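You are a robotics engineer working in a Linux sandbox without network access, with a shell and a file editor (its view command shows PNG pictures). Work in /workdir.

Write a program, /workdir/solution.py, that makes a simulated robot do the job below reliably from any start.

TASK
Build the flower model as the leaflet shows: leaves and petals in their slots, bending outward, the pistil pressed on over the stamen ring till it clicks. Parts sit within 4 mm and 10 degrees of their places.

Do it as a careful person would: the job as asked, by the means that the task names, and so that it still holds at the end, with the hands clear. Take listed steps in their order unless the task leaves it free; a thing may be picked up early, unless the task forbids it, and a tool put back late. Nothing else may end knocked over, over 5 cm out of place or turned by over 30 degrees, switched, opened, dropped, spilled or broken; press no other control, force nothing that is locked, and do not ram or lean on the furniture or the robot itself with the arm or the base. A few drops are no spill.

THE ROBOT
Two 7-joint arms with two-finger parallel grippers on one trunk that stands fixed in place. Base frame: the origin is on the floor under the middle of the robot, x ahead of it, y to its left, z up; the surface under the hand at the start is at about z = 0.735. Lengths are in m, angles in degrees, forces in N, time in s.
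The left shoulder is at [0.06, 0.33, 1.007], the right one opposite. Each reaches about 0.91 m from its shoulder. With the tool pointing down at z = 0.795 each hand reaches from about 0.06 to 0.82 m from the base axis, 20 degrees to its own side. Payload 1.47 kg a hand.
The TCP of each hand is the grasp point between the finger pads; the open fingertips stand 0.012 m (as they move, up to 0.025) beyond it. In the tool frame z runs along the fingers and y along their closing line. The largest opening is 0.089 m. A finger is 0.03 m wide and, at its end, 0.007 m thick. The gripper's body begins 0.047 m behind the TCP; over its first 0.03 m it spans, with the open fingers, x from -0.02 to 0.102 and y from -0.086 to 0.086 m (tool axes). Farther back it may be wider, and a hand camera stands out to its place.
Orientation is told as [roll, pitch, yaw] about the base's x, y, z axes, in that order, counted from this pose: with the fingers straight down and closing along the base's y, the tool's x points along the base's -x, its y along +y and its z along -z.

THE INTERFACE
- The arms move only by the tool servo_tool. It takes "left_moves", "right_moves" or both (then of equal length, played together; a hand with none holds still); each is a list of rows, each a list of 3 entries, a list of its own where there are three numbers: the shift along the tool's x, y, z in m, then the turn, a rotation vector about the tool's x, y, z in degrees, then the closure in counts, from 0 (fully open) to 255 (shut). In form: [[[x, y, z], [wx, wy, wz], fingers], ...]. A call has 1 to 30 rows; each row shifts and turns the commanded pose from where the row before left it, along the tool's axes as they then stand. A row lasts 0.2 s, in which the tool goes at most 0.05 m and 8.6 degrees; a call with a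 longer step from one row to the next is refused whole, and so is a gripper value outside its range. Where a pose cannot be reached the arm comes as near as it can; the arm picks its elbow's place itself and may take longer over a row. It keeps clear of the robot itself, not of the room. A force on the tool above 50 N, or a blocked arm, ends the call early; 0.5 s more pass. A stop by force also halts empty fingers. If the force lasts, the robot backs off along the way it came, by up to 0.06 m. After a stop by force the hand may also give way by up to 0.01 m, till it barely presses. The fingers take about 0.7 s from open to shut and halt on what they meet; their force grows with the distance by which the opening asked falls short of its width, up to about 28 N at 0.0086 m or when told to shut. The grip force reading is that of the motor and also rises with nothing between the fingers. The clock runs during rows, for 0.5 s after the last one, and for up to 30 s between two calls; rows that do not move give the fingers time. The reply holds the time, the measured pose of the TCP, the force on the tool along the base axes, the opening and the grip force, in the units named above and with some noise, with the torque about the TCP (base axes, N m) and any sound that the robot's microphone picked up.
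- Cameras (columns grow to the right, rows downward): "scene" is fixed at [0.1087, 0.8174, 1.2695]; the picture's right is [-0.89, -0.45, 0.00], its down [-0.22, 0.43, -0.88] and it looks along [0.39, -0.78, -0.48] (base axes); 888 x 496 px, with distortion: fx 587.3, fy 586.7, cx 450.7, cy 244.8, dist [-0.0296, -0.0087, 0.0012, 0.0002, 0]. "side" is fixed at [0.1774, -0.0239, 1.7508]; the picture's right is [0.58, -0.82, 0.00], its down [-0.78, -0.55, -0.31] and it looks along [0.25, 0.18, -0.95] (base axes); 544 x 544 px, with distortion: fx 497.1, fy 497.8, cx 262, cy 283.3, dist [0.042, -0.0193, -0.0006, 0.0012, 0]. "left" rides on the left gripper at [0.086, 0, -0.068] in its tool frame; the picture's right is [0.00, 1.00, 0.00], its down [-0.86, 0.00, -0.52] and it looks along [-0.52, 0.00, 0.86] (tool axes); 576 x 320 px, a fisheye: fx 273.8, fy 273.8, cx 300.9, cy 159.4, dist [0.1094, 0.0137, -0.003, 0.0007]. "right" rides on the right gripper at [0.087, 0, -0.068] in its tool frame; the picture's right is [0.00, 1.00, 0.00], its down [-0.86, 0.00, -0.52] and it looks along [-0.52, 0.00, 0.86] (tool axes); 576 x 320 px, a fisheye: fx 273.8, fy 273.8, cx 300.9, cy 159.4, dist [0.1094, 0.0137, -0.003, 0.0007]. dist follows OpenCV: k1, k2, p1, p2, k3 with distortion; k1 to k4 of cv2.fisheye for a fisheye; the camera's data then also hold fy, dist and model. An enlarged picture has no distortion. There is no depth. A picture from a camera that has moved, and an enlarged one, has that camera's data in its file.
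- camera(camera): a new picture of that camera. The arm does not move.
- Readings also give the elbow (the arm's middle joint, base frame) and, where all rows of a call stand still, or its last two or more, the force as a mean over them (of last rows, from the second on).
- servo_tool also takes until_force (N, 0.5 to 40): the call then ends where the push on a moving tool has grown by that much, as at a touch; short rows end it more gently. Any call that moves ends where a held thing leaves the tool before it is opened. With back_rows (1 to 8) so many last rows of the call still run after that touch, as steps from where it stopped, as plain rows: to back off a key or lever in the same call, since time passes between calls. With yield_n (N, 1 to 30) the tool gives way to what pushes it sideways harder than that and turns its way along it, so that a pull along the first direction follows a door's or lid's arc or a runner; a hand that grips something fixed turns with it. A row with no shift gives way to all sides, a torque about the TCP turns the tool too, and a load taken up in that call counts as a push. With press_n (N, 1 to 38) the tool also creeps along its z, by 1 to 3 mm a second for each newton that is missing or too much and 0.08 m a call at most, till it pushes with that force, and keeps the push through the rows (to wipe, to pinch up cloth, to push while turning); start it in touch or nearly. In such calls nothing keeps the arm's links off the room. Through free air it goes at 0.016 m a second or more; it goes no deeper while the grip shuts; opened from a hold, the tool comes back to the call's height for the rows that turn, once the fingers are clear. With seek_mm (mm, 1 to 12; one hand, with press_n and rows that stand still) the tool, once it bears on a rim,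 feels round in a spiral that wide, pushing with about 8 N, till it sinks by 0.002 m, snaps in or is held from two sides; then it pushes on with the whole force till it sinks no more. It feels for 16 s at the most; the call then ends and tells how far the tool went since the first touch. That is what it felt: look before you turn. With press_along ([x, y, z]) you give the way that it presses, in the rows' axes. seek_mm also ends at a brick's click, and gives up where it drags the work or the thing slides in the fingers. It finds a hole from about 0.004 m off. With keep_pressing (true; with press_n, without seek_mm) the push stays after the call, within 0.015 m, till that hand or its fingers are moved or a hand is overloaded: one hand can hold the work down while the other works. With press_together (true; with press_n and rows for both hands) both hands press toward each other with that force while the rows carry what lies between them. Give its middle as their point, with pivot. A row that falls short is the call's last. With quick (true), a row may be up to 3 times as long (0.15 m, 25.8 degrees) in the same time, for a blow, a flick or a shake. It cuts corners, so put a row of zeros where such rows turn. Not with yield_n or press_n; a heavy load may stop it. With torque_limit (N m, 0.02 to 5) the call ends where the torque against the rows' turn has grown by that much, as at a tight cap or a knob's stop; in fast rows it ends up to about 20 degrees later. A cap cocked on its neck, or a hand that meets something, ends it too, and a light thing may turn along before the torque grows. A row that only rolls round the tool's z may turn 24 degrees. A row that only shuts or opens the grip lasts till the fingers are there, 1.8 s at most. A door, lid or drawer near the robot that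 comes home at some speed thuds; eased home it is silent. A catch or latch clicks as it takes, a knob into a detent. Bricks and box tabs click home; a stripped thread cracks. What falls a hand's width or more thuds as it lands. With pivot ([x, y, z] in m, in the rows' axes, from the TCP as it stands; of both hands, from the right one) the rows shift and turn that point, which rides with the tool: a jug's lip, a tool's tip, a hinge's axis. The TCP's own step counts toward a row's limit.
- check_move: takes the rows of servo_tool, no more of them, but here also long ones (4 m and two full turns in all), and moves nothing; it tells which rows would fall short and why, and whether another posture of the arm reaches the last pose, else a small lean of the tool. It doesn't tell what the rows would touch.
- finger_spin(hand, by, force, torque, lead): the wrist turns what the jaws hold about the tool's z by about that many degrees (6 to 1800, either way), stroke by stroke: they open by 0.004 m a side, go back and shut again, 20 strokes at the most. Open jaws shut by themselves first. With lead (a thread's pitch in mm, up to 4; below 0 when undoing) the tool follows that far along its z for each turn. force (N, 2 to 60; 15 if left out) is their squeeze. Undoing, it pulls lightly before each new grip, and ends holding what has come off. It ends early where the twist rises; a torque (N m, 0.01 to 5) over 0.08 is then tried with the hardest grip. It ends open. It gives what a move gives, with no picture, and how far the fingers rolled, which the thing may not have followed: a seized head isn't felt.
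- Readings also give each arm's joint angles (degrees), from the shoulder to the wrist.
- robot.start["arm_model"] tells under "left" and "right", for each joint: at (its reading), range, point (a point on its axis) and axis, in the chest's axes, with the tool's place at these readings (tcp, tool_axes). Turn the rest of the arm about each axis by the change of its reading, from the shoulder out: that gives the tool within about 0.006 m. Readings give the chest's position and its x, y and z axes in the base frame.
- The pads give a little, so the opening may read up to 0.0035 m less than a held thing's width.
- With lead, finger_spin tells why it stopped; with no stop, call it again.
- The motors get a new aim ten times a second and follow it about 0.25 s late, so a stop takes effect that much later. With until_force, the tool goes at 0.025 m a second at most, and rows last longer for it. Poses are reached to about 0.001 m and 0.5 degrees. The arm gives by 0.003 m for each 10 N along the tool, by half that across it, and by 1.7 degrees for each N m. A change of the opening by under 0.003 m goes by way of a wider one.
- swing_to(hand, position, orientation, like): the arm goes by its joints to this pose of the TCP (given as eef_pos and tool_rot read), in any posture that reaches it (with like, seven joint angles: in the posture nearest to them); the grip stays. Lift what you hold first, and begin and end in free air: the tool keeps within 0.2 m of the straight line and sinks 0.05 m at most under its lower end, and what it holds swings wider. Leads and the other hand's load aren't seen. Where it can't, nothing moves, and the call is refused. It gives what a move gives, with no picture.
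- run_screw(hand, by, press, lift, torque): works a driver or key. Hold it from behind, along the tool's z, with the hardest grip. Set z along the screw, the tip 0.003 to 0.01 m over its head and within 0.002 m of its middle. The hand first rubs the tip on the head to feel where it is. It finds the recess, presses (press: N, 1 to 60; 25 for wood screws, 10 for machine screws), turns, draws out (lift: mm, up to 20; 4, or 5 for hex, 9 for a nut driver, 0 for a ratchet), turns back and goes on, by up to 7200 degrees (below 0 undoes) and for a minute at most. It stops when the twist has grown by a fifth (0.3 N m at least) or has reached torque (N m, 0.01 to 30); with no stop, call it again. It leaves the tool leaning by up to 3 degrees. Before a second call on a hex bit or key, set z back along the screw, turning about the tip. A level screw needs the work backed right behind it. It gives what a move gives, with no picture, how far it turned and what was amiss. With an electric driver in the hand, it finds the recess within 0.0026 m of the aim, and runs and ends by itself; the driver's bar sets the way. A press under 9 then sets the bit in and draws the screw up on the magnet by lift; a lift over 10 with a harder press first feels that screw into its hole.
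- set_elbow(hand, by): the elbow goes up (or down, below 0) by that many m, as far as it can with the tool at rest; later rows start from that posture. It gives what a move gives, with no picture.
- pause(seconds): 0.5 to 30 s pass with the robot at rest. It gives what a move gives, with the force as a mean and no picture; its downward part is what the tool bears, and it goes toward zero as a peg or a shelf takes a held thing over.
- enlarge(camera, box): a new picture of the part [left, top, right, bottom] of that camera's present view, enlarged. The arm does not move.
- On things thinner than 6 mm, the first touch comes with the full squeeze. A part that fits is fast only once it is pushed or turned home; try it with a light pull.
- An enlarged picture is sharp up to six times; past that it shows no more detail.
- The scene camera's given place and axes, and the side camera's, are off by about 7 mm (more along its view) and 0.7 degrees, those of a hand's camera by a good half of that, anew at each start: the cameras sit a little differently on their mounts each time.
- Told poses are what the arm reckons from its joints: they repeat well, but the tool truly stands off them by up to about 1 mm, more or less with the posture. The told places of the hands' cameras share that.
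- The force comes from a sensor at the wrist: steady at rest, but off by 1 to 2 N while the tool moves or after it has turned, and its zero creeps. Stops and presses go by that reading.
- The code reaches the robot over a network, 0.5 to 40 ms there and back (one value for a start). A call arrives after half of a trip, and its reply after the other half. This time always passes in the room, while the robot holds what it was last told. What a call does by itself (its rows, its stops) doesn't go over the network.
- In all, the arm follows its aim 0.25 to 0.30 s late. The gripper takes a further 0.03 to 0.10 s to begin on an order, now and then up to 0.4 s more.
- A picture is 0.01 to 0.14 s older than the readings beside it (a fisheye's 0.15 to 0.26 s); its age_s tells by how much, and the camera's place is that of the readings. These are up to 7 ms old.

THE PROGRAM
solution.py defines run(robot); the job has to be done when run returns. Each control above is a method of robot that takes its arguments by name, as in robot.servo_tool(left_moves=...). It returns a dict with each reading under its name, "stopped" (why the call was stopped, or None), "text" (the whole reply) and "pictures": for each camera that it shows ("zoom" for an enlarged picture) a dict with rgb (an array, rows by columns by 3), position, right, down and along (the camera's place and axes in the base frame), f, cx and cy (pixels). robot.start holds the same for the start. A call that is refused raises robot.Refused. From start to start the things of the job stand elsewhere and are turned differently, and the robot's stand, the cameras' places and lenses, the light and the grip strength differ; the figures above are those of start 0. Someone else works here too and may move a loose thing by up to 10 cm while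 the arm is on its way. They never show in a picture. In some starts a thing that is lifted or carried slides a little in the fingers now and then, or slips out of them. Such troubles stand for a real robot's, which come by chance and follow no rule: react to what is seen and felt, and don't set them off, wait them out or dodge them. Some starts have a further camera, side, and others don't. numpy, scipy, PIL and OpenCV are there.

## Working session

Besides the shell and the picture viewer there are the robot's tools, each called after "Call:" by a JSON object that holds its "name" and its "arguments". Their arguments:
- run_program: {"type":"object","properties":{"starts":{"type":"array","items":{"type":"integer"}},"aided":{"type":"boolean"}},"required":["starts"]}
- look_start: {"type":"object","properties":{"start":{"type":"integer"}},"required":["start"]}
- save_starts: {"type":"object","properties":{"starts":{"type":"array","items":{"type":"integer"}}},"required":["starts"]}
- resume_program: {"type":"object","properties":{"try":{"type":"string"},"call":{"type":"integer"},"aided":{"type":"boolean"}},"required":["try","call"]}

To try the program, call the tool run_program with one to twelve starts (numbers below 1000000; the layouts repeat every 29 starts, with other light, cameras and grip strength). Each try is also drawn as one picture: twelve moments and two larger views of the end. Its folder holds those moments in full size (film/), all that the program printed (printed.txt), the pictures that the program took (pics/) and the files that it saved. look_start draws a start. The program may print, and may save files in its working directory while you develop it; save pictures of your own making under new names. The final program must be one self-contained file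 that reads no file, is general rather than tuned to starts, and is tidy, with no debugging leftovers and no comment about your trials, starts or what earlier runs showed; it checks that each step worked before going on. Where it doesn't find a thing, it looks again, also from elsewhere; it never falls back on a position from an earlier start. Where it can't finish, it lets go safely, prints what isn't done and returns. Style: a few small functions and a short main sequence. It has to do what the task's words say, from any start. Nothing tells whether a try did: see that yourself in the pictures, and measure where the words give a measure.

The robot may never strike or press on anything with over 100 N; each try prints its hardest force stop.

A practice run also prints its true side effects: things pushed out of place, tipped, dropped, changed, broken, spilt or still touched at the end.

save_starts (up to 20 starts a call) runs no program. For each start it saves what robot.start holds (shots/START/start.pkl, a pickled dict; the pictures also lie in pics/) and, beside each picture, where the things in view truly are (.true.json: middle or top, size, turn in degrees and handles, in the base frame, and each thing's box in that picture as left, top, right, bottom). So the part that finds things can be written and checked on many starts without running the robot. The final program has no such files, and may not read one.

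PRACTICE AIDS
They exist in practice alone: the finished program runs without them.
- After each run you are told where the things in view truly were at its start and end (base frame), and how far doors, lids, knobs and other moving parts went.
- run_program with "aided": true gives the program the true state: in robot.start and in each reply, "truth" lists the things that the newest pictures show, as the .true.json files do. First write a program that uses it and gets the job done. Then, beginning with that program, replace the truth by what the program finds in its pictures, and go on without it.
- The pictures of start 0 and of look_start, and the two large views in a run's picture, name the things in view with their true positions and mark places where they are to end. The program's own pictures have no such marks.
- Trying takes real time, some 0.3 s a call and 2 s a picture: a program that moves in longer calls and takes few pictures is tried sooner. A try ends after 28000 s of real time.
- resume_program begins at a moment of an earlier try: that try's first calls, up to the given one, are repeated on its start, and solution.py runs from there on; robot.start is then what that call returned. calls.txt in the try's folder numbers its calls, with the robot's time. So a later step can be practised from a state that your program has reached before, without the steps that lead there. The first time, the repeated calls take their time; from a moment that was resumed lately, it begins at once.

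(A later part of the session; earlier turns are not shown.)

View /tmp/a.png

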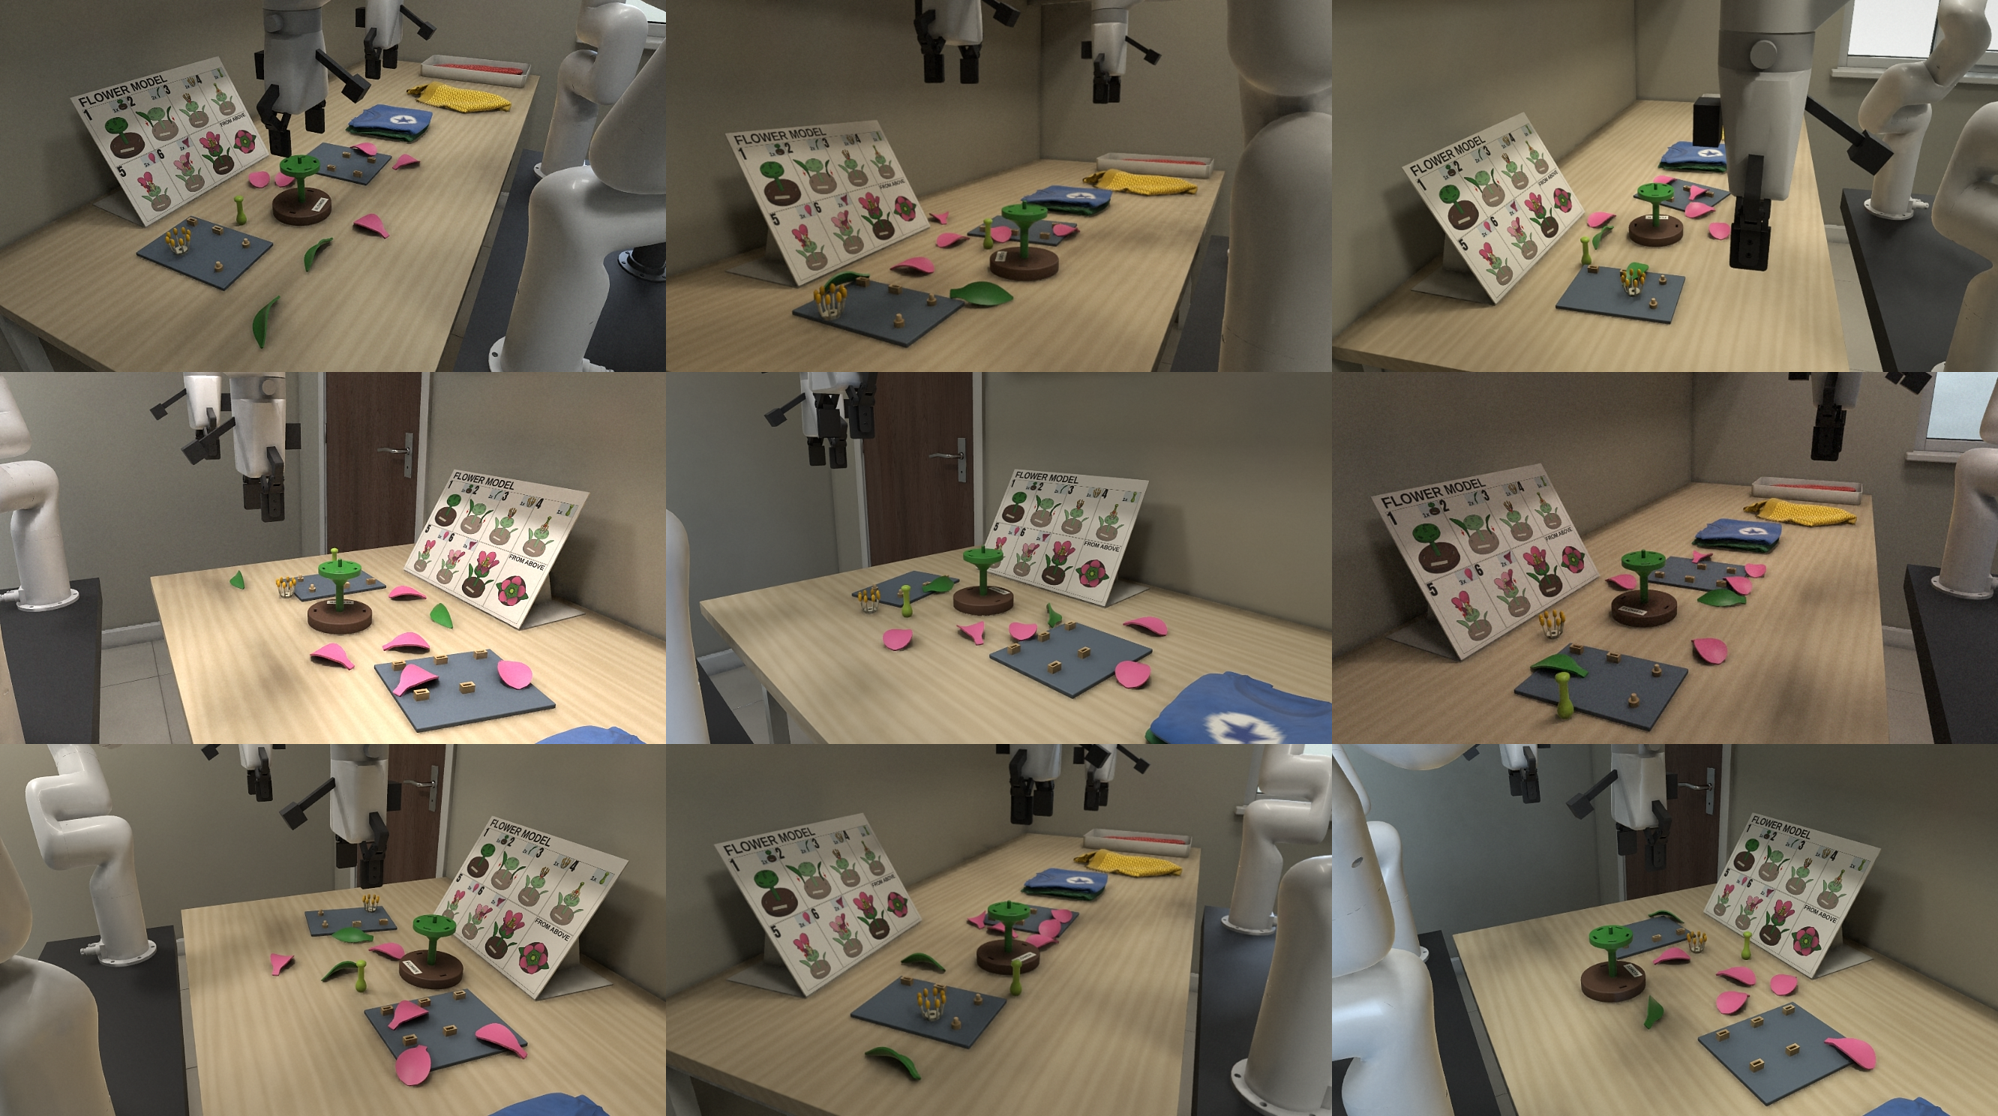

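```bash
mkdir -p /workdir/dev; cd /workdir; cat > dev/base0.py <<'E'
import numpy as np, pickle
from scipy.spatial.transform import Rotation as Rot
R0=np.diag([-1.,1,-1])
def rpy2R(r): return Rot.from_euler('xyz',r,degrees=True).as_matrix()@R0
def R2rpy(R): return Rot.from_matrix(R@R0).as_euler('xyz',degrees=True)
class B:
    def __init__(s,robot):
        s.r=robot; s.last=dict(robot.start); s.grip={'left':0,'right':0}; s.log=[]
    def up(s,o):
        s.last.update(o); return o
    def pose(s,h): return np.array(s.last[h+'_eef_pos']),rpy2R(s.last[h+'_tool_rot'])
    def rows(s,h,p,R,step=0.045,ang=8):
        p0,Ra=s.pose(h)
        rv=Rot.from_matrix(Ra.T@R).as_rotvec()
        n=int(max(1,np.ceil(np.linalg.norm(p-p0)/step),np.ceil(np.degrees(np.linalg.norm(rv))/ang)))
        out=[]
        for i in range(n):
            Ri=Ra@Rot.from_rotvec(rv*i/n).as_matrix()
            out.append([(Ri.T@(p-p0)/n).tolist(),np.degrees(rv/n).tolist(),s.grip[h]])
        return out
    def move(s,h,p,R,step=0.045,ang=8,**k):
        rows=s.rows(h,np.array(p,float),R,step,ang)
        for i in range(0,len(rows),30):
            o=s.up(s.r.servo_tool(**{h+'_moves':rows[i:i+30]},**k))
            if o['stopped']: print('STOP',o['stopped']); break
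        return o
    def snap(s,cam,box=None,tag=''):
        o=s.r.camera(camera=cam) if box is None else s.r.enlarge(camera=cam,box=[int(b) for b in box])
        pic=list(o['pictures'].values())[0]
        rec=dict(tag=tag,cam=cam,box=box,pic=pic,truth=o.get('truth'),pose={h:s.pose(h) for h in('left','right')})
        s.log.append(rec); return o
    def save(s,n='log.pkl'): pickle.dump(s.log,open(n,'wb'))
E
cat dev/base0.py > solution.py; cat >> solution.py <<'E'
def run(robot):
    b=B(robot)
    print(robot.start.keys())
    print(robot.start.get('truth'))
    o=b.snap('scene',[85,65,370,310],'leaflet')
    print(o.keys(), o['text']); print({k:(v if k!='rgb' else v.shape) for k,v in o['pictures']['zoom'].items()})
    b.snap('side',[310,0,544,210],'leaflet')
    b.snap('scene',[340,195,465,310],'stand')
    b.snap('side',[285,205,370,290],'stand')
    o=b.move('left',[0.45,0.42,1.1],R0)
    print(o.keys(), o['text'], list(o['pictures']))
    o=b.move('right',[0.72,0.09,1.0],rpy2R([0,-25,0]))
    print(o['text'])
    o=b.snap('right')
    print(o['text'])
    o=b.snap('right',[150,60,450,260])
    print({k:(v if k!='rgb' else v.shape) for k,v in o['pictures']['zoom'].items()})
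    o=b.snap('right',[0,0,576,320])
    print({k:(v if k!='rgb' else v.shape) for k,v in o['pictures']['zoom'].items()})
    o=b.snap('right',[100,20,200,120])
    print({k:(v if k!='rgb' else v.shape) for k,v in o['pictures']['zoom'].items()})
    o=robot.check_move(right_moves=[[[-0.5,0,0],[0,0,0],0]])
    print(o)
    b.save()
E
```

```text
(no output)
```

Call:
{"name": "run_program", "arguments": {"starts": [0], "aided": true}}

```text
start 0: the program ran to its end; ended at 4 s after 11 calls; force stops 0; side effects: none; picture: runs/003_start0/film.png
truly, at the start (base frame, m): flower stand middle [0.572, 0.096, 0.802], turned -83.0 degrees; green leaf middle [0.456, 0.226, 0.74], turned 153.0 degrees; green leaf middle [0.445, 0.41, 0.74], turned 172.0 degrees; stamen ring middle [0.698, 0.34, 0.764], turned 150.0 degrees; pink petal middle [0.436, -0.225, 0.737], turned -120.0 degrees; pink petal middle [0.674, -0.015, 0.737], turned 87.0 degrees; pink petal middle [0.402, 0.097, 0.737], turned -19.0 degrees; pink petal middle [0.571, -0.24, 0.745], turned 163.0 degrees; pink petal middle [0.744, 0.022, 0.737], turned 136.0 degrees; pistil middle [0.662, 0.198, 0.768], turned 10.0 degrees; petal board middle [0.596, -0.161, 0.745], turned -90.0 degrees; leaf board middle [0.666, 0.308, 0.747], turned -91.0 degrees
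truly, at the end (base frame, m): flower stand middle [0.572, 0.096, 0.802], turned -83.0 degrees; green leaf middle [0.456, 0.226, 0.74], turned 153.0 degrees; green leaf middle [0.445, 0.41, 0.74], turned 172.0 degrees; stamen ring middle [0.698, 0.34, 0.764], turned 150.0 degrees; pink petal middle [0.436, -0.225, 0.737], turned -120.0 degrees; pink petal middle [0.674, -0.015, 0.737], turned 87.0 degrees; pink petal middle [0.402, 0.097, 0.737], turned -19.0 degrees; pink petal middle [0.571, -0.24, 0.745], turned 163.0 degrees; pink petal middle [0.744, 0.022, 0.737], turned 136.0 degrees; pistil middle [0.662, 0.198, 0.768], turned 10.0 degrees; flower leaflet middle [0.914, 0.09, 0.868], turned -94.0 degrees; leaf board middle [0.666, 0.308, 0.747], turned -91.0 degrees; petal board middle [0.596, -0.161, 0.745], turned -90.0 degrees
s': 0.179, 'rgb': (576, 576, 3)}
{'position': array([0.6062, 0.0874, 1.0264]), 'right': array([ 5.7e-03,  1.0e+00, -5.0e-04]), 'down': array([ 0.5656, -0.0028,  0.8247]), 'along': array([ 0.8247, -0.005 , -0.5656]), 'f': 1129.0, 'cx': 1007.0, 'cy': 721.5, 'age_s': 0.189, 'rgb': (576, 576, 3)}
{'stopped': None, 'text': 'right hand would fall short: row 1 (row 1: the arm is stretched; short by 0.5 m and 0.0 degrees; no clear posture reaches the last pose from here)', 'right hand would fall short': 'row 1 (row 1: the arm is stretched; short by 0.5 m and 0.0 degrees; no clear posture reaches the last pose from here)', 'truth': [{'name': 'flower stand', 'centre': [0.572, 0.096, 0.802], 'size': [0.132, 0.132, 0.134], 'yaw': -83.0, 'tilt': 0, 'foot_top_z': [0.735, 0.869]}, {'name': 'green leaf', 'centre': [0.456, 0.226, 0.74], 'size': [0.044, 0.037, 0.095], 'yaw': 153.0, 'tilt': 76, 'foot_top_z': [0.701, 0.78]}, {'name': 'green leaf', 'centre':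 [0.445, 0.41, 0.74], 'size': [0.044, 0.037, 0.095], 'yaw': 172.0, 'tilt': 76, 'foot_top_z': [0.701, 0.78]}, {'name': 'stamen ring', 'centre': [0.698, 0.34, 0.764], 'size': [0.047, 0.047, 0.043], 'yaw': 150.0, 'tilt': 0, 'foot_top_z': [0.743, 0.786]}, {'name': 'pink petal', 'centre': [0.436, -0.225, 0.737], 'size': [0.038, 0.051, 0.08], 'yaw': -120.0, 'tilt': 66, 'foot_top_z': [0.704, 0.771]}, {'name': 'pink petal', 'centre': [0.674, -0.015, 0.737], 'size': [0.038, 0.051, 0.08], 'yaw': 87.0, 'tilt': 66, 'foot_top_z': [0.704, 0.771]}, {'name': 'pink petal', 'centre': [0.402, 0.097, 0.737], 'size': [0.038, 0.051, 0.08], 'yaw': -19.0, 'tilt': 66, 'foot_top_z': [0.704, 0.771]}, {'name': 'pink petal', 'centre': [0.571, -0.24, 0.745], 'size': [0.038, 0.051, 0.08], 'yaw': 163.0, 'tilt': 66, 'foot_top_z': [0.712, 0.779]}, {'name': 'pink petal', 'centre': [0.744, 0.022, 0.737], 'size': [0.038, 0.051, 0.08], 'yaw': 136.0, 'tilt': 66, 'foot_top_z': [0.704, 0.771]}, {'name': 'pistil', 'centre': [0.662, 0.198, 0.768], 'size': [0.022, 0.022, 0.066], 'yaw': 10.0, 'tilt': 0, 'foot_top_z': [0.735, 0.801]}, {'name': 'flower leaflet', 'centre': [0.914, 0.09, 0.868], 'size': [0.42, 0.193, 0.265], 'yaw': -94.0, 'tilt': 0, 'foot_top_z': [0.735, 1.0]}, {'name': 'leaf board', 'centre': [0.666, 0.308, 0.747], 'size': [0.15, 0.22, 0.025], 'yaw': -91.0, 'tilt': 0, 'foot_top_z': [0.735, 0.76]}, {'name': 'petal board', 'centre': [0.596, -0.161, 0.745], 'size': [0.18, 0.22, 0.02], 'yaw': -90.0, 'tilt': 0, 'foot_top_z': [0.735, 0.755]}], 'pictures': {}}
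```

```bash
cd /workdir; ls -R runs/003_start0; cut -c1-900 runs/003_start0/printed.txt; cat runs/003_start0/calls.txt | cut -c1-300
```

```text
runs/003_start0:
calls.txt
film
film.png
log.pkl
pics
printed.txt
solution.py

runs/003_start0/film:
00_0s.png
01_0s.png
02_0s.png
03_0s.png
04_0s.png
05_0s.png
06_4s.png
07_4s.png
08_4s.png
09_4s.png
10_4s.png
11_4s.png

runs/003_start0/pics:
000_left.json
000_left.png
000_right.json
000_right.png
000_scene.json
000_scene.png
000_side.json
000_side.png
001_zoom.json
001_zoom.png
002_zoom.json
002_zoom.png
003_zoom.json
003_zoom.png
004_zoom.json
004_zoom.png
007_right.json
007_right.png
008_zoom.json
008_zoom.png
009_zoom.json
009_zoom.png
010_zoom.json
010_zoom.png
dict_keys(['stopped', 'text', 'clock', 'left_eef_pos', 'left_tool_rot', 'left_contact_force', 'left_torque', 'left_gripper_width', 'left_gripper_force', 'left_joint angles', 'left_elbow', 'right_eef_pos', 'right_tool_rot', 'right_contact_force', 'right_torque', 'right_gripper_width', 'right_gripper_force', 'right_joint angles', 'right_elbow', 'chest position', 'chest axes', 'truth', 'pictures', 'arm_model'])
[{'name': 'flower stand', 'centre': [0.572, 0.096, 0.802], 'size': [0.132, 0.132, 0.134], 'yaw': -83.0, 'tilt': 0, 'foot_top_z': [0.735, 0.869]}, {'name': 'green leaf', 'centre': [0.456, 0.226, 0.74], 'size': [0.044, 0.037, 0.095], 'yaw': 153.0, 'tilt': 76, 'foot_top_z': [0.701, 0.78]}, {'name': 'green leaf', 'centre': [0.445, 0.41, 0.74], 'size': [0.044, 0.037, 0.095], 'yaw': 172.0, 'tilt': 76, 'foot_top_z': [0.701, 0.78]}, {'name': 'stamen ring', 'centre': [0.698, 0.34, 0.764], 'size': [0.047, 0.047, 0.043], 'yaw': 150.0, 'tilt': 0, 'foot_top_z': [0.743, 0.786]}, {'name': 'pink petal', 'centre': [0.436, -0.225, 0.737], 'size': [0.038, 0.051, 0.08], 'yaw': -120.0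, 'tilt': 66, 'foot_top_z': [0.704, 0.771]}, {'name': 'pink petal', 'centre': [0.674, -0.015, 0.737], 'size': [0.038, 0.051, 0.08], 'yaw': 87.0, 'tilt': 66, 'foot_top_z': [0.704, 0.771]}, {'name': 'pink petal', 'centre': [0.402,
dict_keys(['stopped', 'text', '2.00 times; it has an f, cx and cy of its own', 'truth', 'pictures']) 2.00 times; it has an f, cx and cy of its own
{'position': array([0.1087, 0.8174, 1.2695]), 'right': array([-0.8937, -0.4486,  0.    ]), 'down': array([-0.2166,  0.4314, -0.8758]), 'along': array([ 0.3929, -0.7827, -0.4827]), 'f': 1172.7, 'cx': 896.4, 'cy': 366.6, 'age_s': 0.095, 'rgb': (498, 888, 3)}
dict_keys(['stopped', 'text', 'clock', 'left_eef_pos', 'left_tool_rot', 'left_contact_force', 'left_torque', 'left_gripper_width', 'left_gripper_force', 'left_joint angles', 'left_elbow', 'right_eef_pos', 'right_tool_rot', 'right_contact_force', 'right_torque', 'right_gripper_width', 'right_gripper_force', 'right_joint angles', 'right_elbow', "left joints allow a turn about the tool's z of", 'chest position', 'chest axes', 'truth', 'pictures']) clock: 1.4
left_eef_pos: [0.45, 0.4195, 1.0999]
left_tool_rot: [-0.1, 0.0, 0.0]
left_contact_force: [0.4, 0.0, 0.3]
left_torque: [0.0, 0.07, -0.01]
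left_gripper_width: 0.0888
left_gripper_force: 0.1
left_joint angles: [52.9, -27.2, -50.6, 109.6, -20.6, 88.5, -173.9]
left_elbow: [0.0289, 0.4381, 1.2831]
right_eef_pos: [0.4576, -0.0694, 1.0313]
right_tool_rot: [0.0, 0.0, 0.0]
right_contact_force: [0.2, -0.3, 0.1]
right_torque: [0.03, 0.03, 0.01]
right_gripper_width: 0.0888
right_gripper_force: 0.0
right_joint angles: [29.3, -0.7, 3.9, 107.1, 0.1, 73.6, -146.8]
right_elbow: [0.1009, -0.3029, 1.301]
left joints allow a turn about the tool's z of: [40.0, -360.0]
chest position: [-0.0, -0.0, 1.007]
chest axes: [[1.0, 0.0, 0.0], [0.0, 1.0, 0.0001], [0.0, -0.0001, 1.0]] []
clock: 3.6
left_eef_pos: [0.4501, 0.4198, 1.1002]
left_tool_rot: [0.1, 0.0, 0.1]
left_contact_force: [0.1, 0.1, 0.2]
left_torque: [-0.01, 0.03, 0.0]
left_gripper_width: 0.0888
left_gripper_force: 0.0
left_joint angles: [52.8, -27.1, -50.5, 109.6, -20.7, 88.6, -173.8]
left_elbow: [0.0301, 0.437, 1.2832]
right_eef_pos: [0.7132, 0.0863, 1.0004]
right_tool_rot: [0.0, -24.4, -0.3]
right_contact_force: [-0.5, 0.0, -0.9]
right_torque: [0.01, -0.11, 0.0]
right_gripper_width: 0.0888
right_gripper_force: 0.0
right_joint angles: [36.4, 63.4, 1.7, 21.2, -16.4, 76.0, -141.6]
right_elbow: [0.2892, -0.1589, 1.091]
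right hand out of reach, approached as far as the arm can: row 7 (row 7: the arm is stretched; short by 0.007 m and 1.0 degrees)
right joints allow a turn about the tool's z of: [320.0, -30.0]
chest position: [-0.0, 0.0001, 1.007]
chest axes: [[1.0, 0.0, 0.0], [0.0, 1.0, 0.0], [0.0, 0.0, 1.0]]
taken
{'position': array([0.6062, 0.0874, 1.0265]), 'right': array([ 5.7e-03,  1.0e+00, -4.0e-04]), 'down': array([ 0.5657, -0.0029,  0.8246]), 'along': array([ 0.8246, -0.0049, -0.5657]), 'f': 474.8, 'cx': 289.8, 'cy': 286.7, 'age_s': 0.192, 'rgb': (576, 576, 3)}
{'position': array([0.6062, 0.0874, 1.0264]), 'right': array([ 5.7e-03,  1.0e+00, -5.0e-04]), 'down': array([ 0.5657, -0.0028,  0.8246]), 'along': array([ 0.8246, -0.005 , -0.5657]), 'f': 184.4, 'cx': 310.2, 'cy': 287.0, 'age_s': 0.179, 'rgb': (576, 576, 3)}
{'position': array([0.6062, 0.0874, 1.0264]), 'right': array([ 5.7e-03,  1.0e+00, -5.0e-04]), 'down': array([ 0.5656, -0.0028,  0.8247]), 'along': array([ 0.8247, -0.005 , -0.5656]), 'f': 1129.0, 'cx': 1007.0, 'cy': 721.5, 'age_s': 0.189, 'rgb': (576, 576, 3)}
{'stopped': None, 'text': 'right hand would fall short: row 1 (row 1: the arm is stretched; short by 0.5 m and 0.0 degrees; no clear posture reaches the last pose from here)', 'right hand would fall short': 'row 1 (row 1: the arm is stretched; short by 0.5 m and 0.0 degrees; no clear posture reaches the last pose from here)', 'truth': [{'name': 'flower stand', 'centre': [0.572, 0.096, 0.802], 'size': [0.132, 0.132, 0.134], 'yaw': -83.0, 'tilt': 0, 'foot_top_z': [0.735, 0.869]}, {'name': 'green leaf', 'centre': [0.456, 0.226, 0.74], 'size': [0.044, 0.037, 0.095], 'yaw': 153.0, 'tilt': 76, 'foot_top_z': [0.701, 0.78]}, {'name': 'green leaf', 'centre': [0.445, 0.41, 0.74], 'size': [0.044, 0.037, 0.095], 'yaw': 172.0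, 'tilt': 76, 'foot_top_z': [0.701, 0.78]}, {'name': 'stamen ring', 'centre': [0.698, 0.34, 0.764], 'size': [0.047, 0.047, 0.043], 'yaw': 150.0, 'tilt': 0, 'foot_top_z': [0.743, 
1 0.1 s enlarge
2 0.1 s enlarge
3 0.1 s enlarge
4 0.1 s enlarge
5 1.4 s servo_tool
6 3.6 s servo_tool
7 3.6 s camera
8 3.6 s enlarge
9 3.6 s enlarge
10 3.6 s enlarge
11 3.7 s check_move
```

View /workdir/runs/003_start0/film.png

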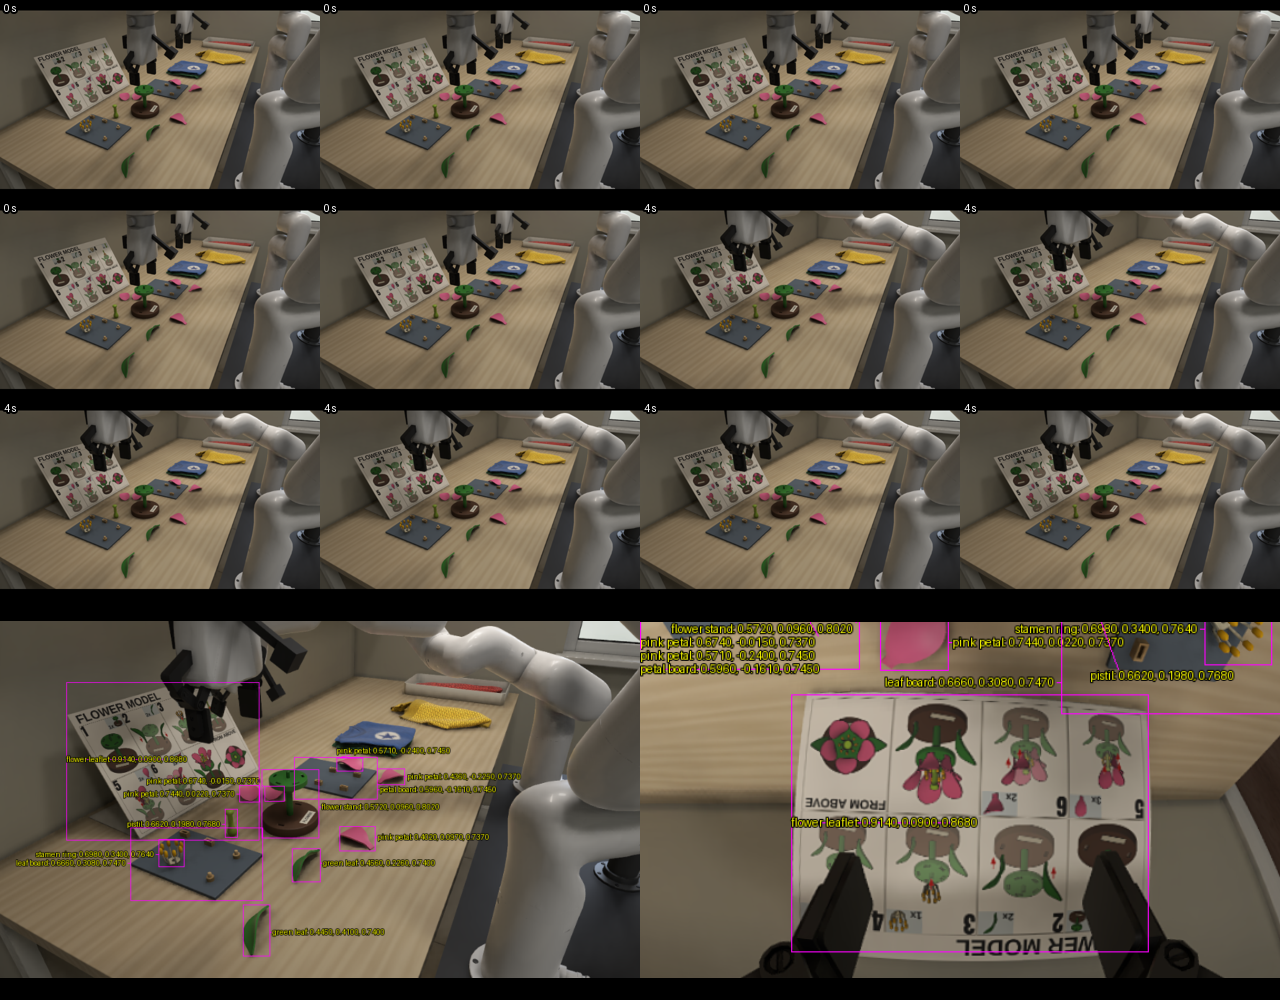

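```bash
cd /workdir/runs/003_start0/pics; python3 -c "
from PIL import Image
a=Image.open('001_zoom.png').crop((150,0,750,498)).resize((1200,996),Image.LANCZOS)
b=Image.open('008_zoom.png').rotate(180).resize((996,996),Image.LANCZOS)
W=Image.new('RGB',(2196,996));W.paste(a,(0,0));W.paste(b,(1200,0));W.save('/tmp/a.png')
a=Image.open('003_zoom.png');b=Image.open('004_zoom.png');c=Image.open('002_zoom.png')
W=Image.new('RGB',(888+544*2,544));W.paste(a,(0,0));W.paste(b,(888,0));W.paste(c,(888+544,0));W.save('/tmp/b.png')
"
```

```text
(no output)
```

View /tmp/a.png

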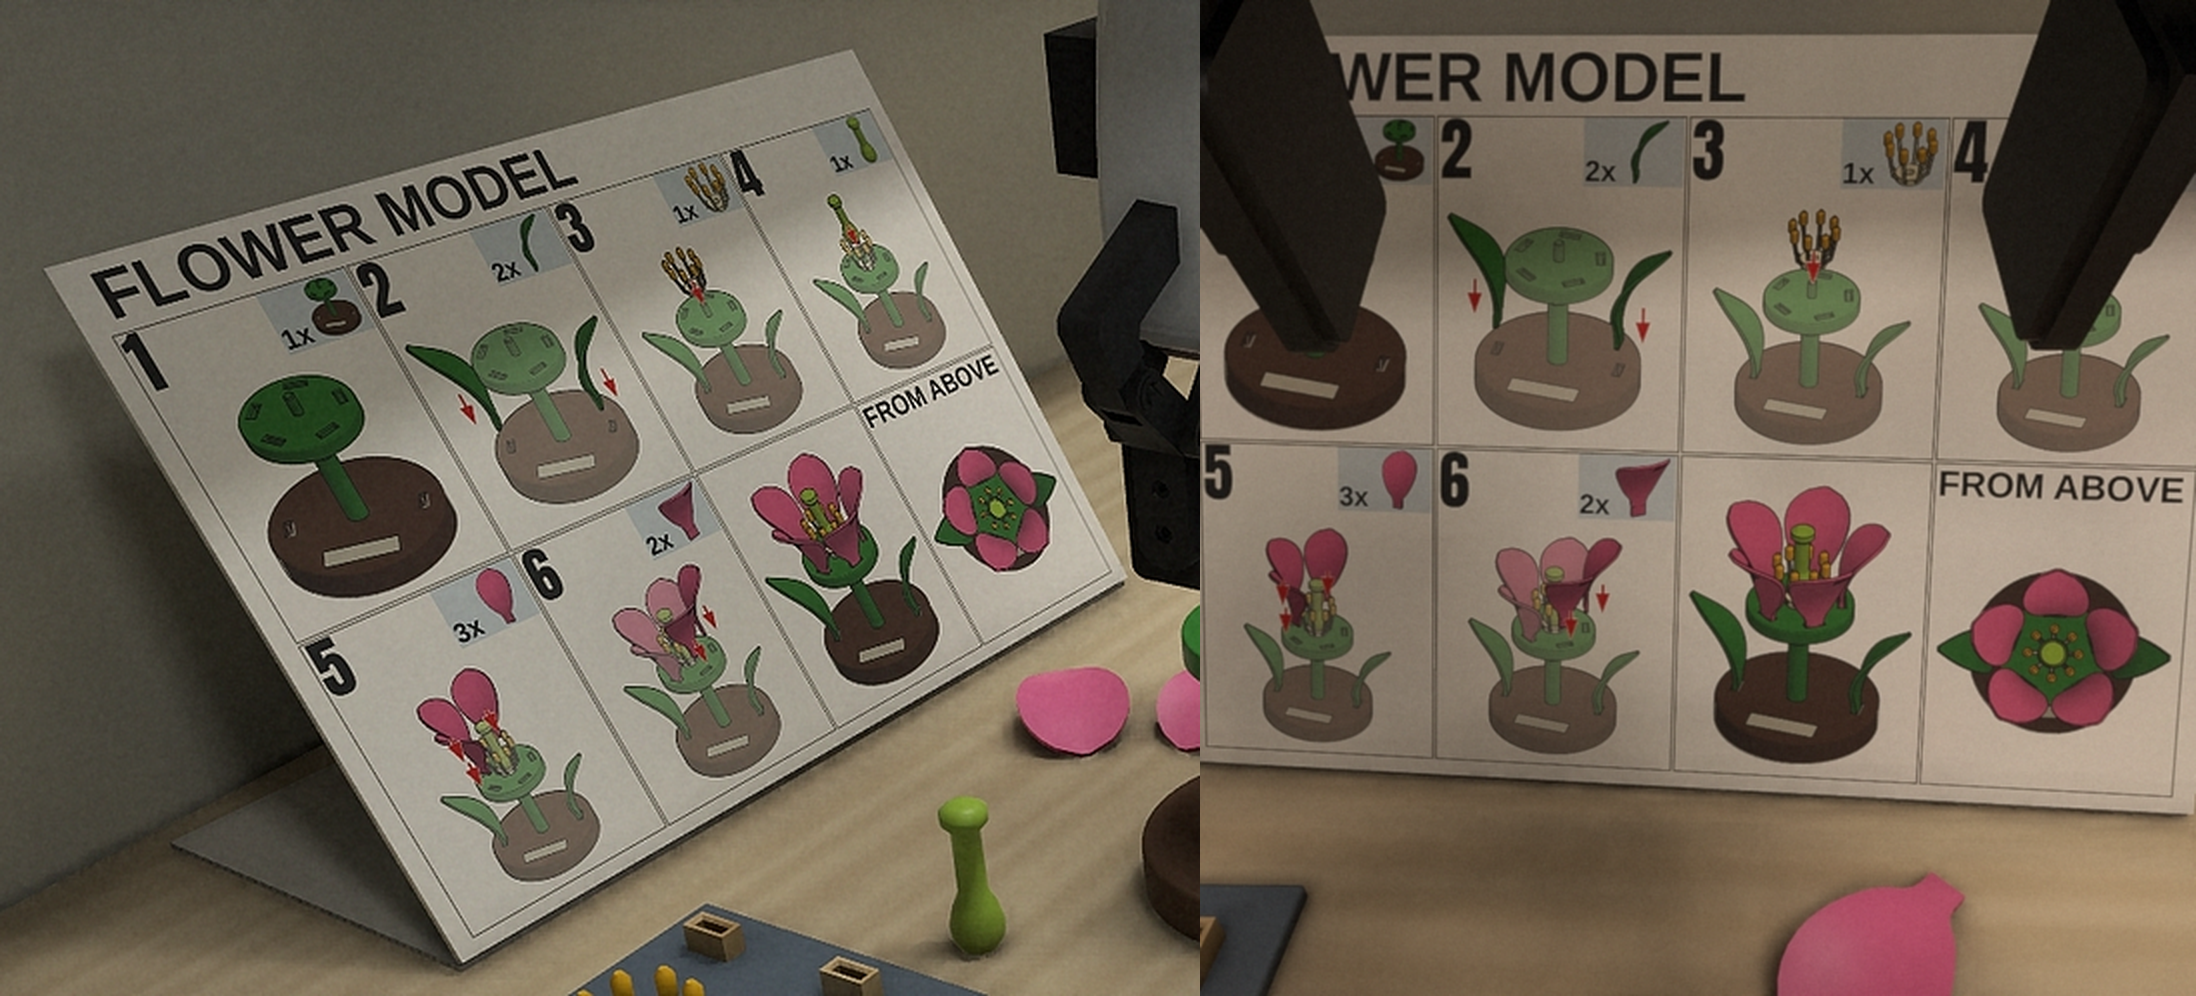

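View /tmp/b.png

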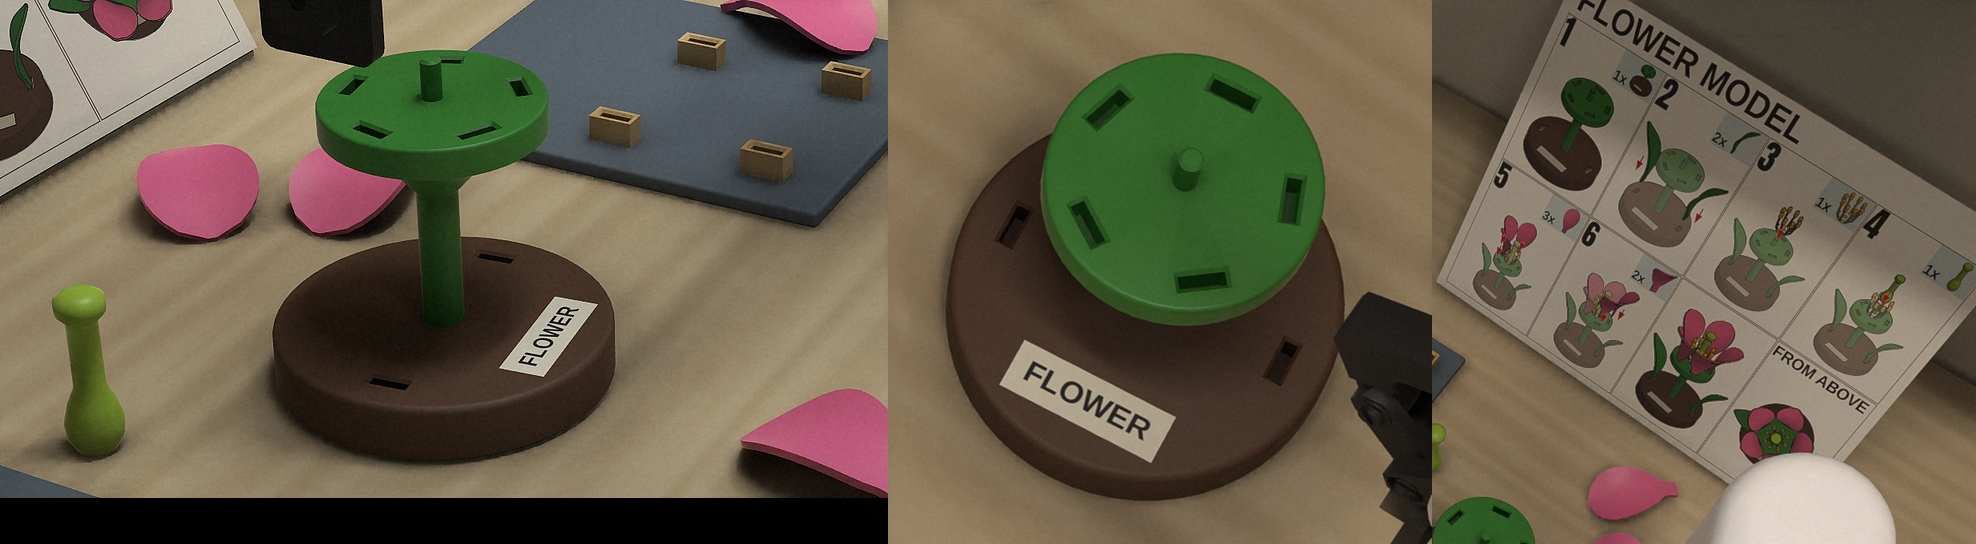

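```bash
cd /workdir; cat >> dev/base0.py <<'E'
CAM_P=np.array([0.0865,0,-0.068]); CAM_A=np.array([-0.5172,0,0.8558])
def toolR(az,tilt,roll=0):
    # camera side toward azimuth az, tool tilted so that it points toward az by tilt
    return Rot.from_euler('z',az,degrees=True).as_matrix()@Rot.from_euler('y',-tilt,degrees=True).as_matrix()@Rot.from_euler('x',roll,degrees=True).as_matrix()@np.diag([1.,-1,-1])
def lookpose(t,R,d):
    return np.array(t)-R@(CAM_P+CAM_A*d)
def proj(pic,P):
    q=(np.atleast_2d(P)-pic['position'])@np.array([pic['right'],pic['down'],pic['along']]).T
    x=q[:,:2]/q[:,2:]
    if pic.get('model')=='fisheye':
        r=np.linalg.norm(x,axis=1,keepdims=True)+1e-12; th=np.arctan(r); k=pic['dist']
        x=x/r*th*(1+k[0]*th**2+k[1]*th**4+k[2]*th**6+k[3]*th**8)
    return x*pic['f']+[pic['cx'],pic['cy']]
def view(b,h,t,az,tilt,d,rad,tag,roll=0):
    R=toolR(az,tilt,roll); p=lookpose(t,R,d)
    p0,Ra=b.pose(h)
    hi=0.96
    if p0[2]<hi: b.move(h,[p0[0],p0[1],hi],Ra)
    q=np.array([p[0],p[1],max(hi,p[2])])
    try: b.up(b.r.swing_to(hand=h,position=q.tolist(),orientation=R2rpy(R).tolist()))
    except b.r.Refused as e:
        print('refused',tag,az,tilt,e); return
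    b.move(h,p,R)
    b.up(b.r.pause(seconds=0.5))
    r=max(48,274*rad/d)
    b.snap(h,[301-r,159-r,301+r,159+r],tag)
    print(tag,az,tilt,np.round(b.pose(h)[0]-p,4),b.last[h+'_joint angles'],b.last['clock'])
E
cat dev/base0.py > solution.py; cat >> solution.py <<'E'
def run(robot):
    b=B(robot)
    b.move('right',[0.35,-0.4,1.1],R0)
    S=[0.572,0.096,0.81]
    for az,tilt,d in [(0,30,.27),(-60,30,.27),(-120,30,.27),(60,30,.27),(120,20,.27),(170,0,.27),(170,-30,.3),(-20,70,.27),(-30,95,.3),(-60,60,.27)]:
        view(b,'left',S,az,tilt,d,0.1,'stand')
    P=[0.402,0.097,0.745]
    for az,tilt,d in [(-30,31,.2),(-110,31,.2),(-110,75,.2),(70,-10,.2),(70,-40,.22),(160,-10,.2),(-20,0,.2),(25,-25,.2),(115,-30,.2)]:
        view(b,'left',P,az,tilt,d,0.055,'petal')
    P=[0.445,0.41,0.75]
    for az,tilt,d in [(0,31,.2),(0,70,.2),(0,-10,.2),(0,-35,.2),(90,0,.2),(90,-35,.2),(-90,0,.2),(170,-35,.2),(130,-25,.2)]:
        view(b,'left',P,az,tilt,d,0.065,'leaf')
    P=[0.698,0.34,0.764]
    for az,tilt,d in [(0,31,.2),(0,60,.2),(0,95,.2),(90,10,.2),(-60,40,.2)]:
        view(b,'left',P,az,tilt,d,0.035,'ring')
    P=[0.662,0.198,0.768]
    for az,tilt,d in [(-40,31,.22),(-50,60,.2),(-50,95,.22)]:
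        view(b,'left',P,az,tilt,d,0.04,'pistil')
    b.save()
E
```

```text
(no output)
```

Call:
{"name": "run_program", "arguments": {"starts": [0]}}

```text
start 0: the program ran to its end; ended at 198 s after 171 calls; force stops 2, the hardest at 50 N; side effects: none; picture: runs/004_start0/film.png
truly, at the start (base frame, m): flower stand middle [0.572, 0.096, 0.802], turned -83.0 degrees; green leaf middle [0.456, 0.226, 0.74], turned 153.0 degrees; green leaf middle [0.445, 0.41, 0.74], turned 172.0 degrees; stamen ring middle [0.698, 0.34, 0.764], turned 150.0 degrees; pink petal middle [0.436, -0.225, 0.737], turned -120.0 degrees; pink petal middle [0.674, -0.015, 0.737], turned 87.0 degrees; pink petal middle [0.402, 0.097, 0.737], turned -19.0 degrees; pink petal middle [0.571, -0.24, 0.745], turned 163.0 degrees; pink petal middle [0.744, 0.022, 0.737], turned 136.0 degrees; pistil middle [0.662, 0.198, 0.768], turned 10.0 degrees; petal board middle [0.596, -0.161, 0.745], turned -90.0 degrees; leaf board middle [0.666, 0.308, 0.747], turned -91.0 degrees
truly, at the end (base frame, m): flower stand middle [0.572, 0.096, 0.802], turned -83.0 degrees; green leaf middle [0.456, 0.226, 0.74], turned 153.0 degrees; green leaf middle [0.432, 0.404, 0.74], turned 171.0 degrees; stamen ring middle [0.698, 0.34, 0.764], turned 150.0 degrees; pink petal middle [0.436, -0.225, 0.737], turned -120.0 degrees; pink petal middle [0.674, -0.015, 0.737], turned 87.0 degrees; pink petal middle [0.402, 0.097, 0.737], turned -19.0 degrees; pink petal middle [0.571, -0.24, 0.745], turned 163.0 degrees; pink petal middle [0.744, 0.022, 0.737], turned 136.0 degrees; pistil middle [0.662, 0.198, 0.768], turned 10.0 degrees; leaf board middle [0.666, 0.308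, 0.747], turned -91.0 degrees; flower leaflet middle [0.914, 0.09, 0.868], turned -94.0 degrees; folded blue t-shirt middle [0.576, -0.467, 0.766], turned -89.0 degrees; folded green t-shirt middle [0.578, -0.463, 0.745], turned -91.0 degrees
110 31 [-0.0001 -0.0005  0.0002] [112.5, -19.9, -96.0, 141.1, 17.4, 39.9, -107.1] 60.2
petal -110 75 [-0.0002  0.001   0.0005] [107.9, -74.4, -116.9, 123.2, -0.4, 58.7, -117.1] 65.1
petal 70 -10 [0.0005 0.0007 0.    ] [-8.5, -1.1, 34.2, 140.8, 16.2, 40.4, 83.1] 72.9
petal 70 -40 [ 0.     -0.0001  0.0001] [-12.4, 11.8, 15.4, 134.3, 43.6, 56.5, 41.2] 77.7
petal 160 -10 [ 0.0002 -0.0008  0.0002] [-50.2, -90.4, 76.9, 146.6, 85.5, 89.4, 142.6] 83.5
petal -20 0 [-0.0008  0.0003  0.0004] [44.7, 2.7, -11.1, 135.2, 1.2, 42.2, 13.0] 90.1
petal 25 -25 [-0.0007  0.0002 -0.    ] [27.6, 19.7, -8.4, 114.7, 21.7, 66.2, 31.7] 94.5
petal 115 -30 [-0.0001 -0.0001  0.0005] [-15.1, -16.6, 42.2, 160.9, 80.8, 29.2, 70.6] 99.8
leaf 0 31 [0.0002 0.0007 0.    ] [9.4, -20.3, -40.0, 172.6, -37.0, -4.9, 6.2] 105.5
refused leaf 0 70 it found no way there; nothing moved
leaf 0 -10 [-0.0006 -0.0003 -0.0003] [-7.7, 8.4, -2.4, 126.1, -1.5, 55.3, -9.1] 111.4
leaf 0 -35 [-0.0009 -0.0009 -0.0006] [-8.5, 37.3, 1.2, 88.8, -4.9, 88.9, -5.7] 116.5
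leaf 90 0 [ 0.0008 -0.      0.0001] [-76.0, -7.4, 61.9, 141.4, 9.6, 42.4, 68.7] 122.1
leaf 90 -35 [-0.0008 -0.0004 -0.0007] [-52.2, 17.9, 17.5, 122.6, 25.6, 63.9, 39.3] 127.1
leaf -90 0 [-0.0001  0.0007  0.0003] [29.2, -6.3, -38.8, 143.0, -5.7, 41.9, -95.2] 133.8
leaf 170 -35 [ 0.0007 -0.0005  0.0003] [-54.9, -26.0, 41.5, 169.3, 99.0, 29.2, 67.5] 142.1
leaf 130 -25 [-0.0002  0.      0.0005] [-23.9, -7.2, -5.8, 151.1, 40.5, 38.4, 67.4] 147.1
ring 0 31 [-0.0002 -0.0006  0.0001] [-29.3, 21.7, 25.3, 123.1, -37.9, 7.8, 28.3] 152.4
ring 0 60 [0.0017 0.0003 0.0008] [-1.4, 33.3, -0.1, 142.6, -1.2, -56.2, 0.0] 158.4
STOP stopped in row 5 (left hand): the force on the tool passed its limit at 50 N (the readings are from after the stop); the commanded pose is now the measured one
ring 0 95 [0.     0.0007 0.0276] [-89.0, 92.8, 56.2, 137.4, 133.2, 58.7, 116.5] 167.3
ring 90 10 [ 0.      0.0001 -0.0006] [33.0, 47.8, -45.6, 78.3, 24.3, 65.8, 77.9] 175.1
ring -60 40 [-0.0002  0.     -0.0005] [-22.5, 30.8, 7.7, 101.7, 48.9, 48.6, -109.7] 182.6
pistil -40 31 [0.0008 0.0001 0.0002] [8.6, 14.7, 0.4, 121.7, 43.6, 22.2, -68.8] 187.1
pistil -50 60 [ 0.0003  0.0001 -0.0003] [-7.1, 21.0, 1.4, 127.3, 101.8, 46.5, -144.0] 192.4
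STOP stopped in row 4 (left hand): the force on the tool passed its limit at 50 N (the readings are from after the stop); the commanded pose is now the measured one
pistil -50 95 [0.0013 0.0003 0.0149] [-14.0, 45.5, -8.5, 125.1, 111.9, 97.1, -168.7] 197.6
```

```bash
cd /workdir; cat > dev/mont.py <<'E'
import sys,pickle,numpy as np,cv2
def mont(ims,out,cols=5,size=400,labels=None):
    rows=(len(ims)+cols-1)//cols
    hh=int(size*max(m.shape[0]/m.shape[1] for m in ims))
    W=np.zeros((rows*hh,cols*size,3),np.uint8)
    for i,m in enumerate(ims):
        h=int(size*m.shape[0]/m.shape[1]); m=cv2.resize(np.ascontiguousarray(m),(size,h),interpolation=cv2.INTER_AREA)
        cv2.putText(m,str(labels[i] if labels else i),(4,16),0,0.55,(255,255,0),1,cv2.LINE_AA)
        W[i//cols*hh:i//cols*hh+h,i%cols*size:i%cols*size+size]=m
    cv2.imwrite(out,W[...,::-1])
if __name__=='__main__':
    L=pickle.load(open(sys.argv[1],'rb')); tags=sys.argv[2].split(',')
    idx=[i for i,r in enumerate(L) if r['tag'] in tags]
    mont([L[i]['pic']['rgb'] for i in idx],sys.argv[3],labels=idx)
E
python3 dev/mont.py runs/004_start0/log.pkl stand,ring,pistil /tmp/a.png; python3 dev/mont.py runs/004_start0/log.pkl petal,leaf /tmp/b.png; head -12 runs/004_start0/printed.txt
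```

```text
stand 0 30 [-0.0007 -0.0003  0.0001] [-60.1, -45.8, 80.9, 127.0, 51.6, 40.7, -5.2] 7.8
stand -60 30 [ 0.0004 -0.0002  0.0002] [-6.2, -1.1, 22.9, 124.5, 34.0, 38.8, -66.8] 11.4
stand -120 30 [0.0001 0.0004 0.0001] [-16.3, 29.8, 34.8, 83.8, 12.8, 79.1, -107.5] 14.7
stand 60 30 [-0.0001 -0.0001 -0.0002] [39.0, 20.0, 0.9, 92.6, -31.1, 75.2, 109.7] 21.3
stand 120 20 [ 0.0004  0.0011 -0.0005] [48.2, 39.5, -32.1, 63.0, 7.2, 97.9, 139.5] 24.5
stand 170 0 [ 0.0003 -0.0006  0.0002] [94.3, 30.7, -82.0, 104.7, 31.8, 73.3, 173.3] 27.9
stand 170 -30 [-0.0003  0.0008 -0.0002] [114.2, -7.9, -65.2, 128.6, 136.7, -37.9, 68.8] 32.6
stand -20 70 [ 0.0002 -0.0002 -0.0004] [143.9, -54.4, -104.3, 166.0, 21.7, -90.1, -49.1] 38.1
stand -30 95 [-0.0004 -0.0002  0.0026] [116.6, -93.4, -146.1, 165.2, -62.5, -79.2, -79.8] 43.4
stand -60 60 [0.0003 0.0003 0.0001] [86.4, -50.1, -80.7, 150.8, 26.7, 6.5, -91.0] 48.9
petal -30 31 [0.0004 0.0003 0.    ] [22.3, -13.5, 14.8, 171.3, 1.9, -8.9, 5.4] 54.3
petal -110 31 [-0.0001 -0.0005  0.0002] [112.5, -19.9, -96.0, 141.1, 17.4, 39.9, -107.1] 60.2
```

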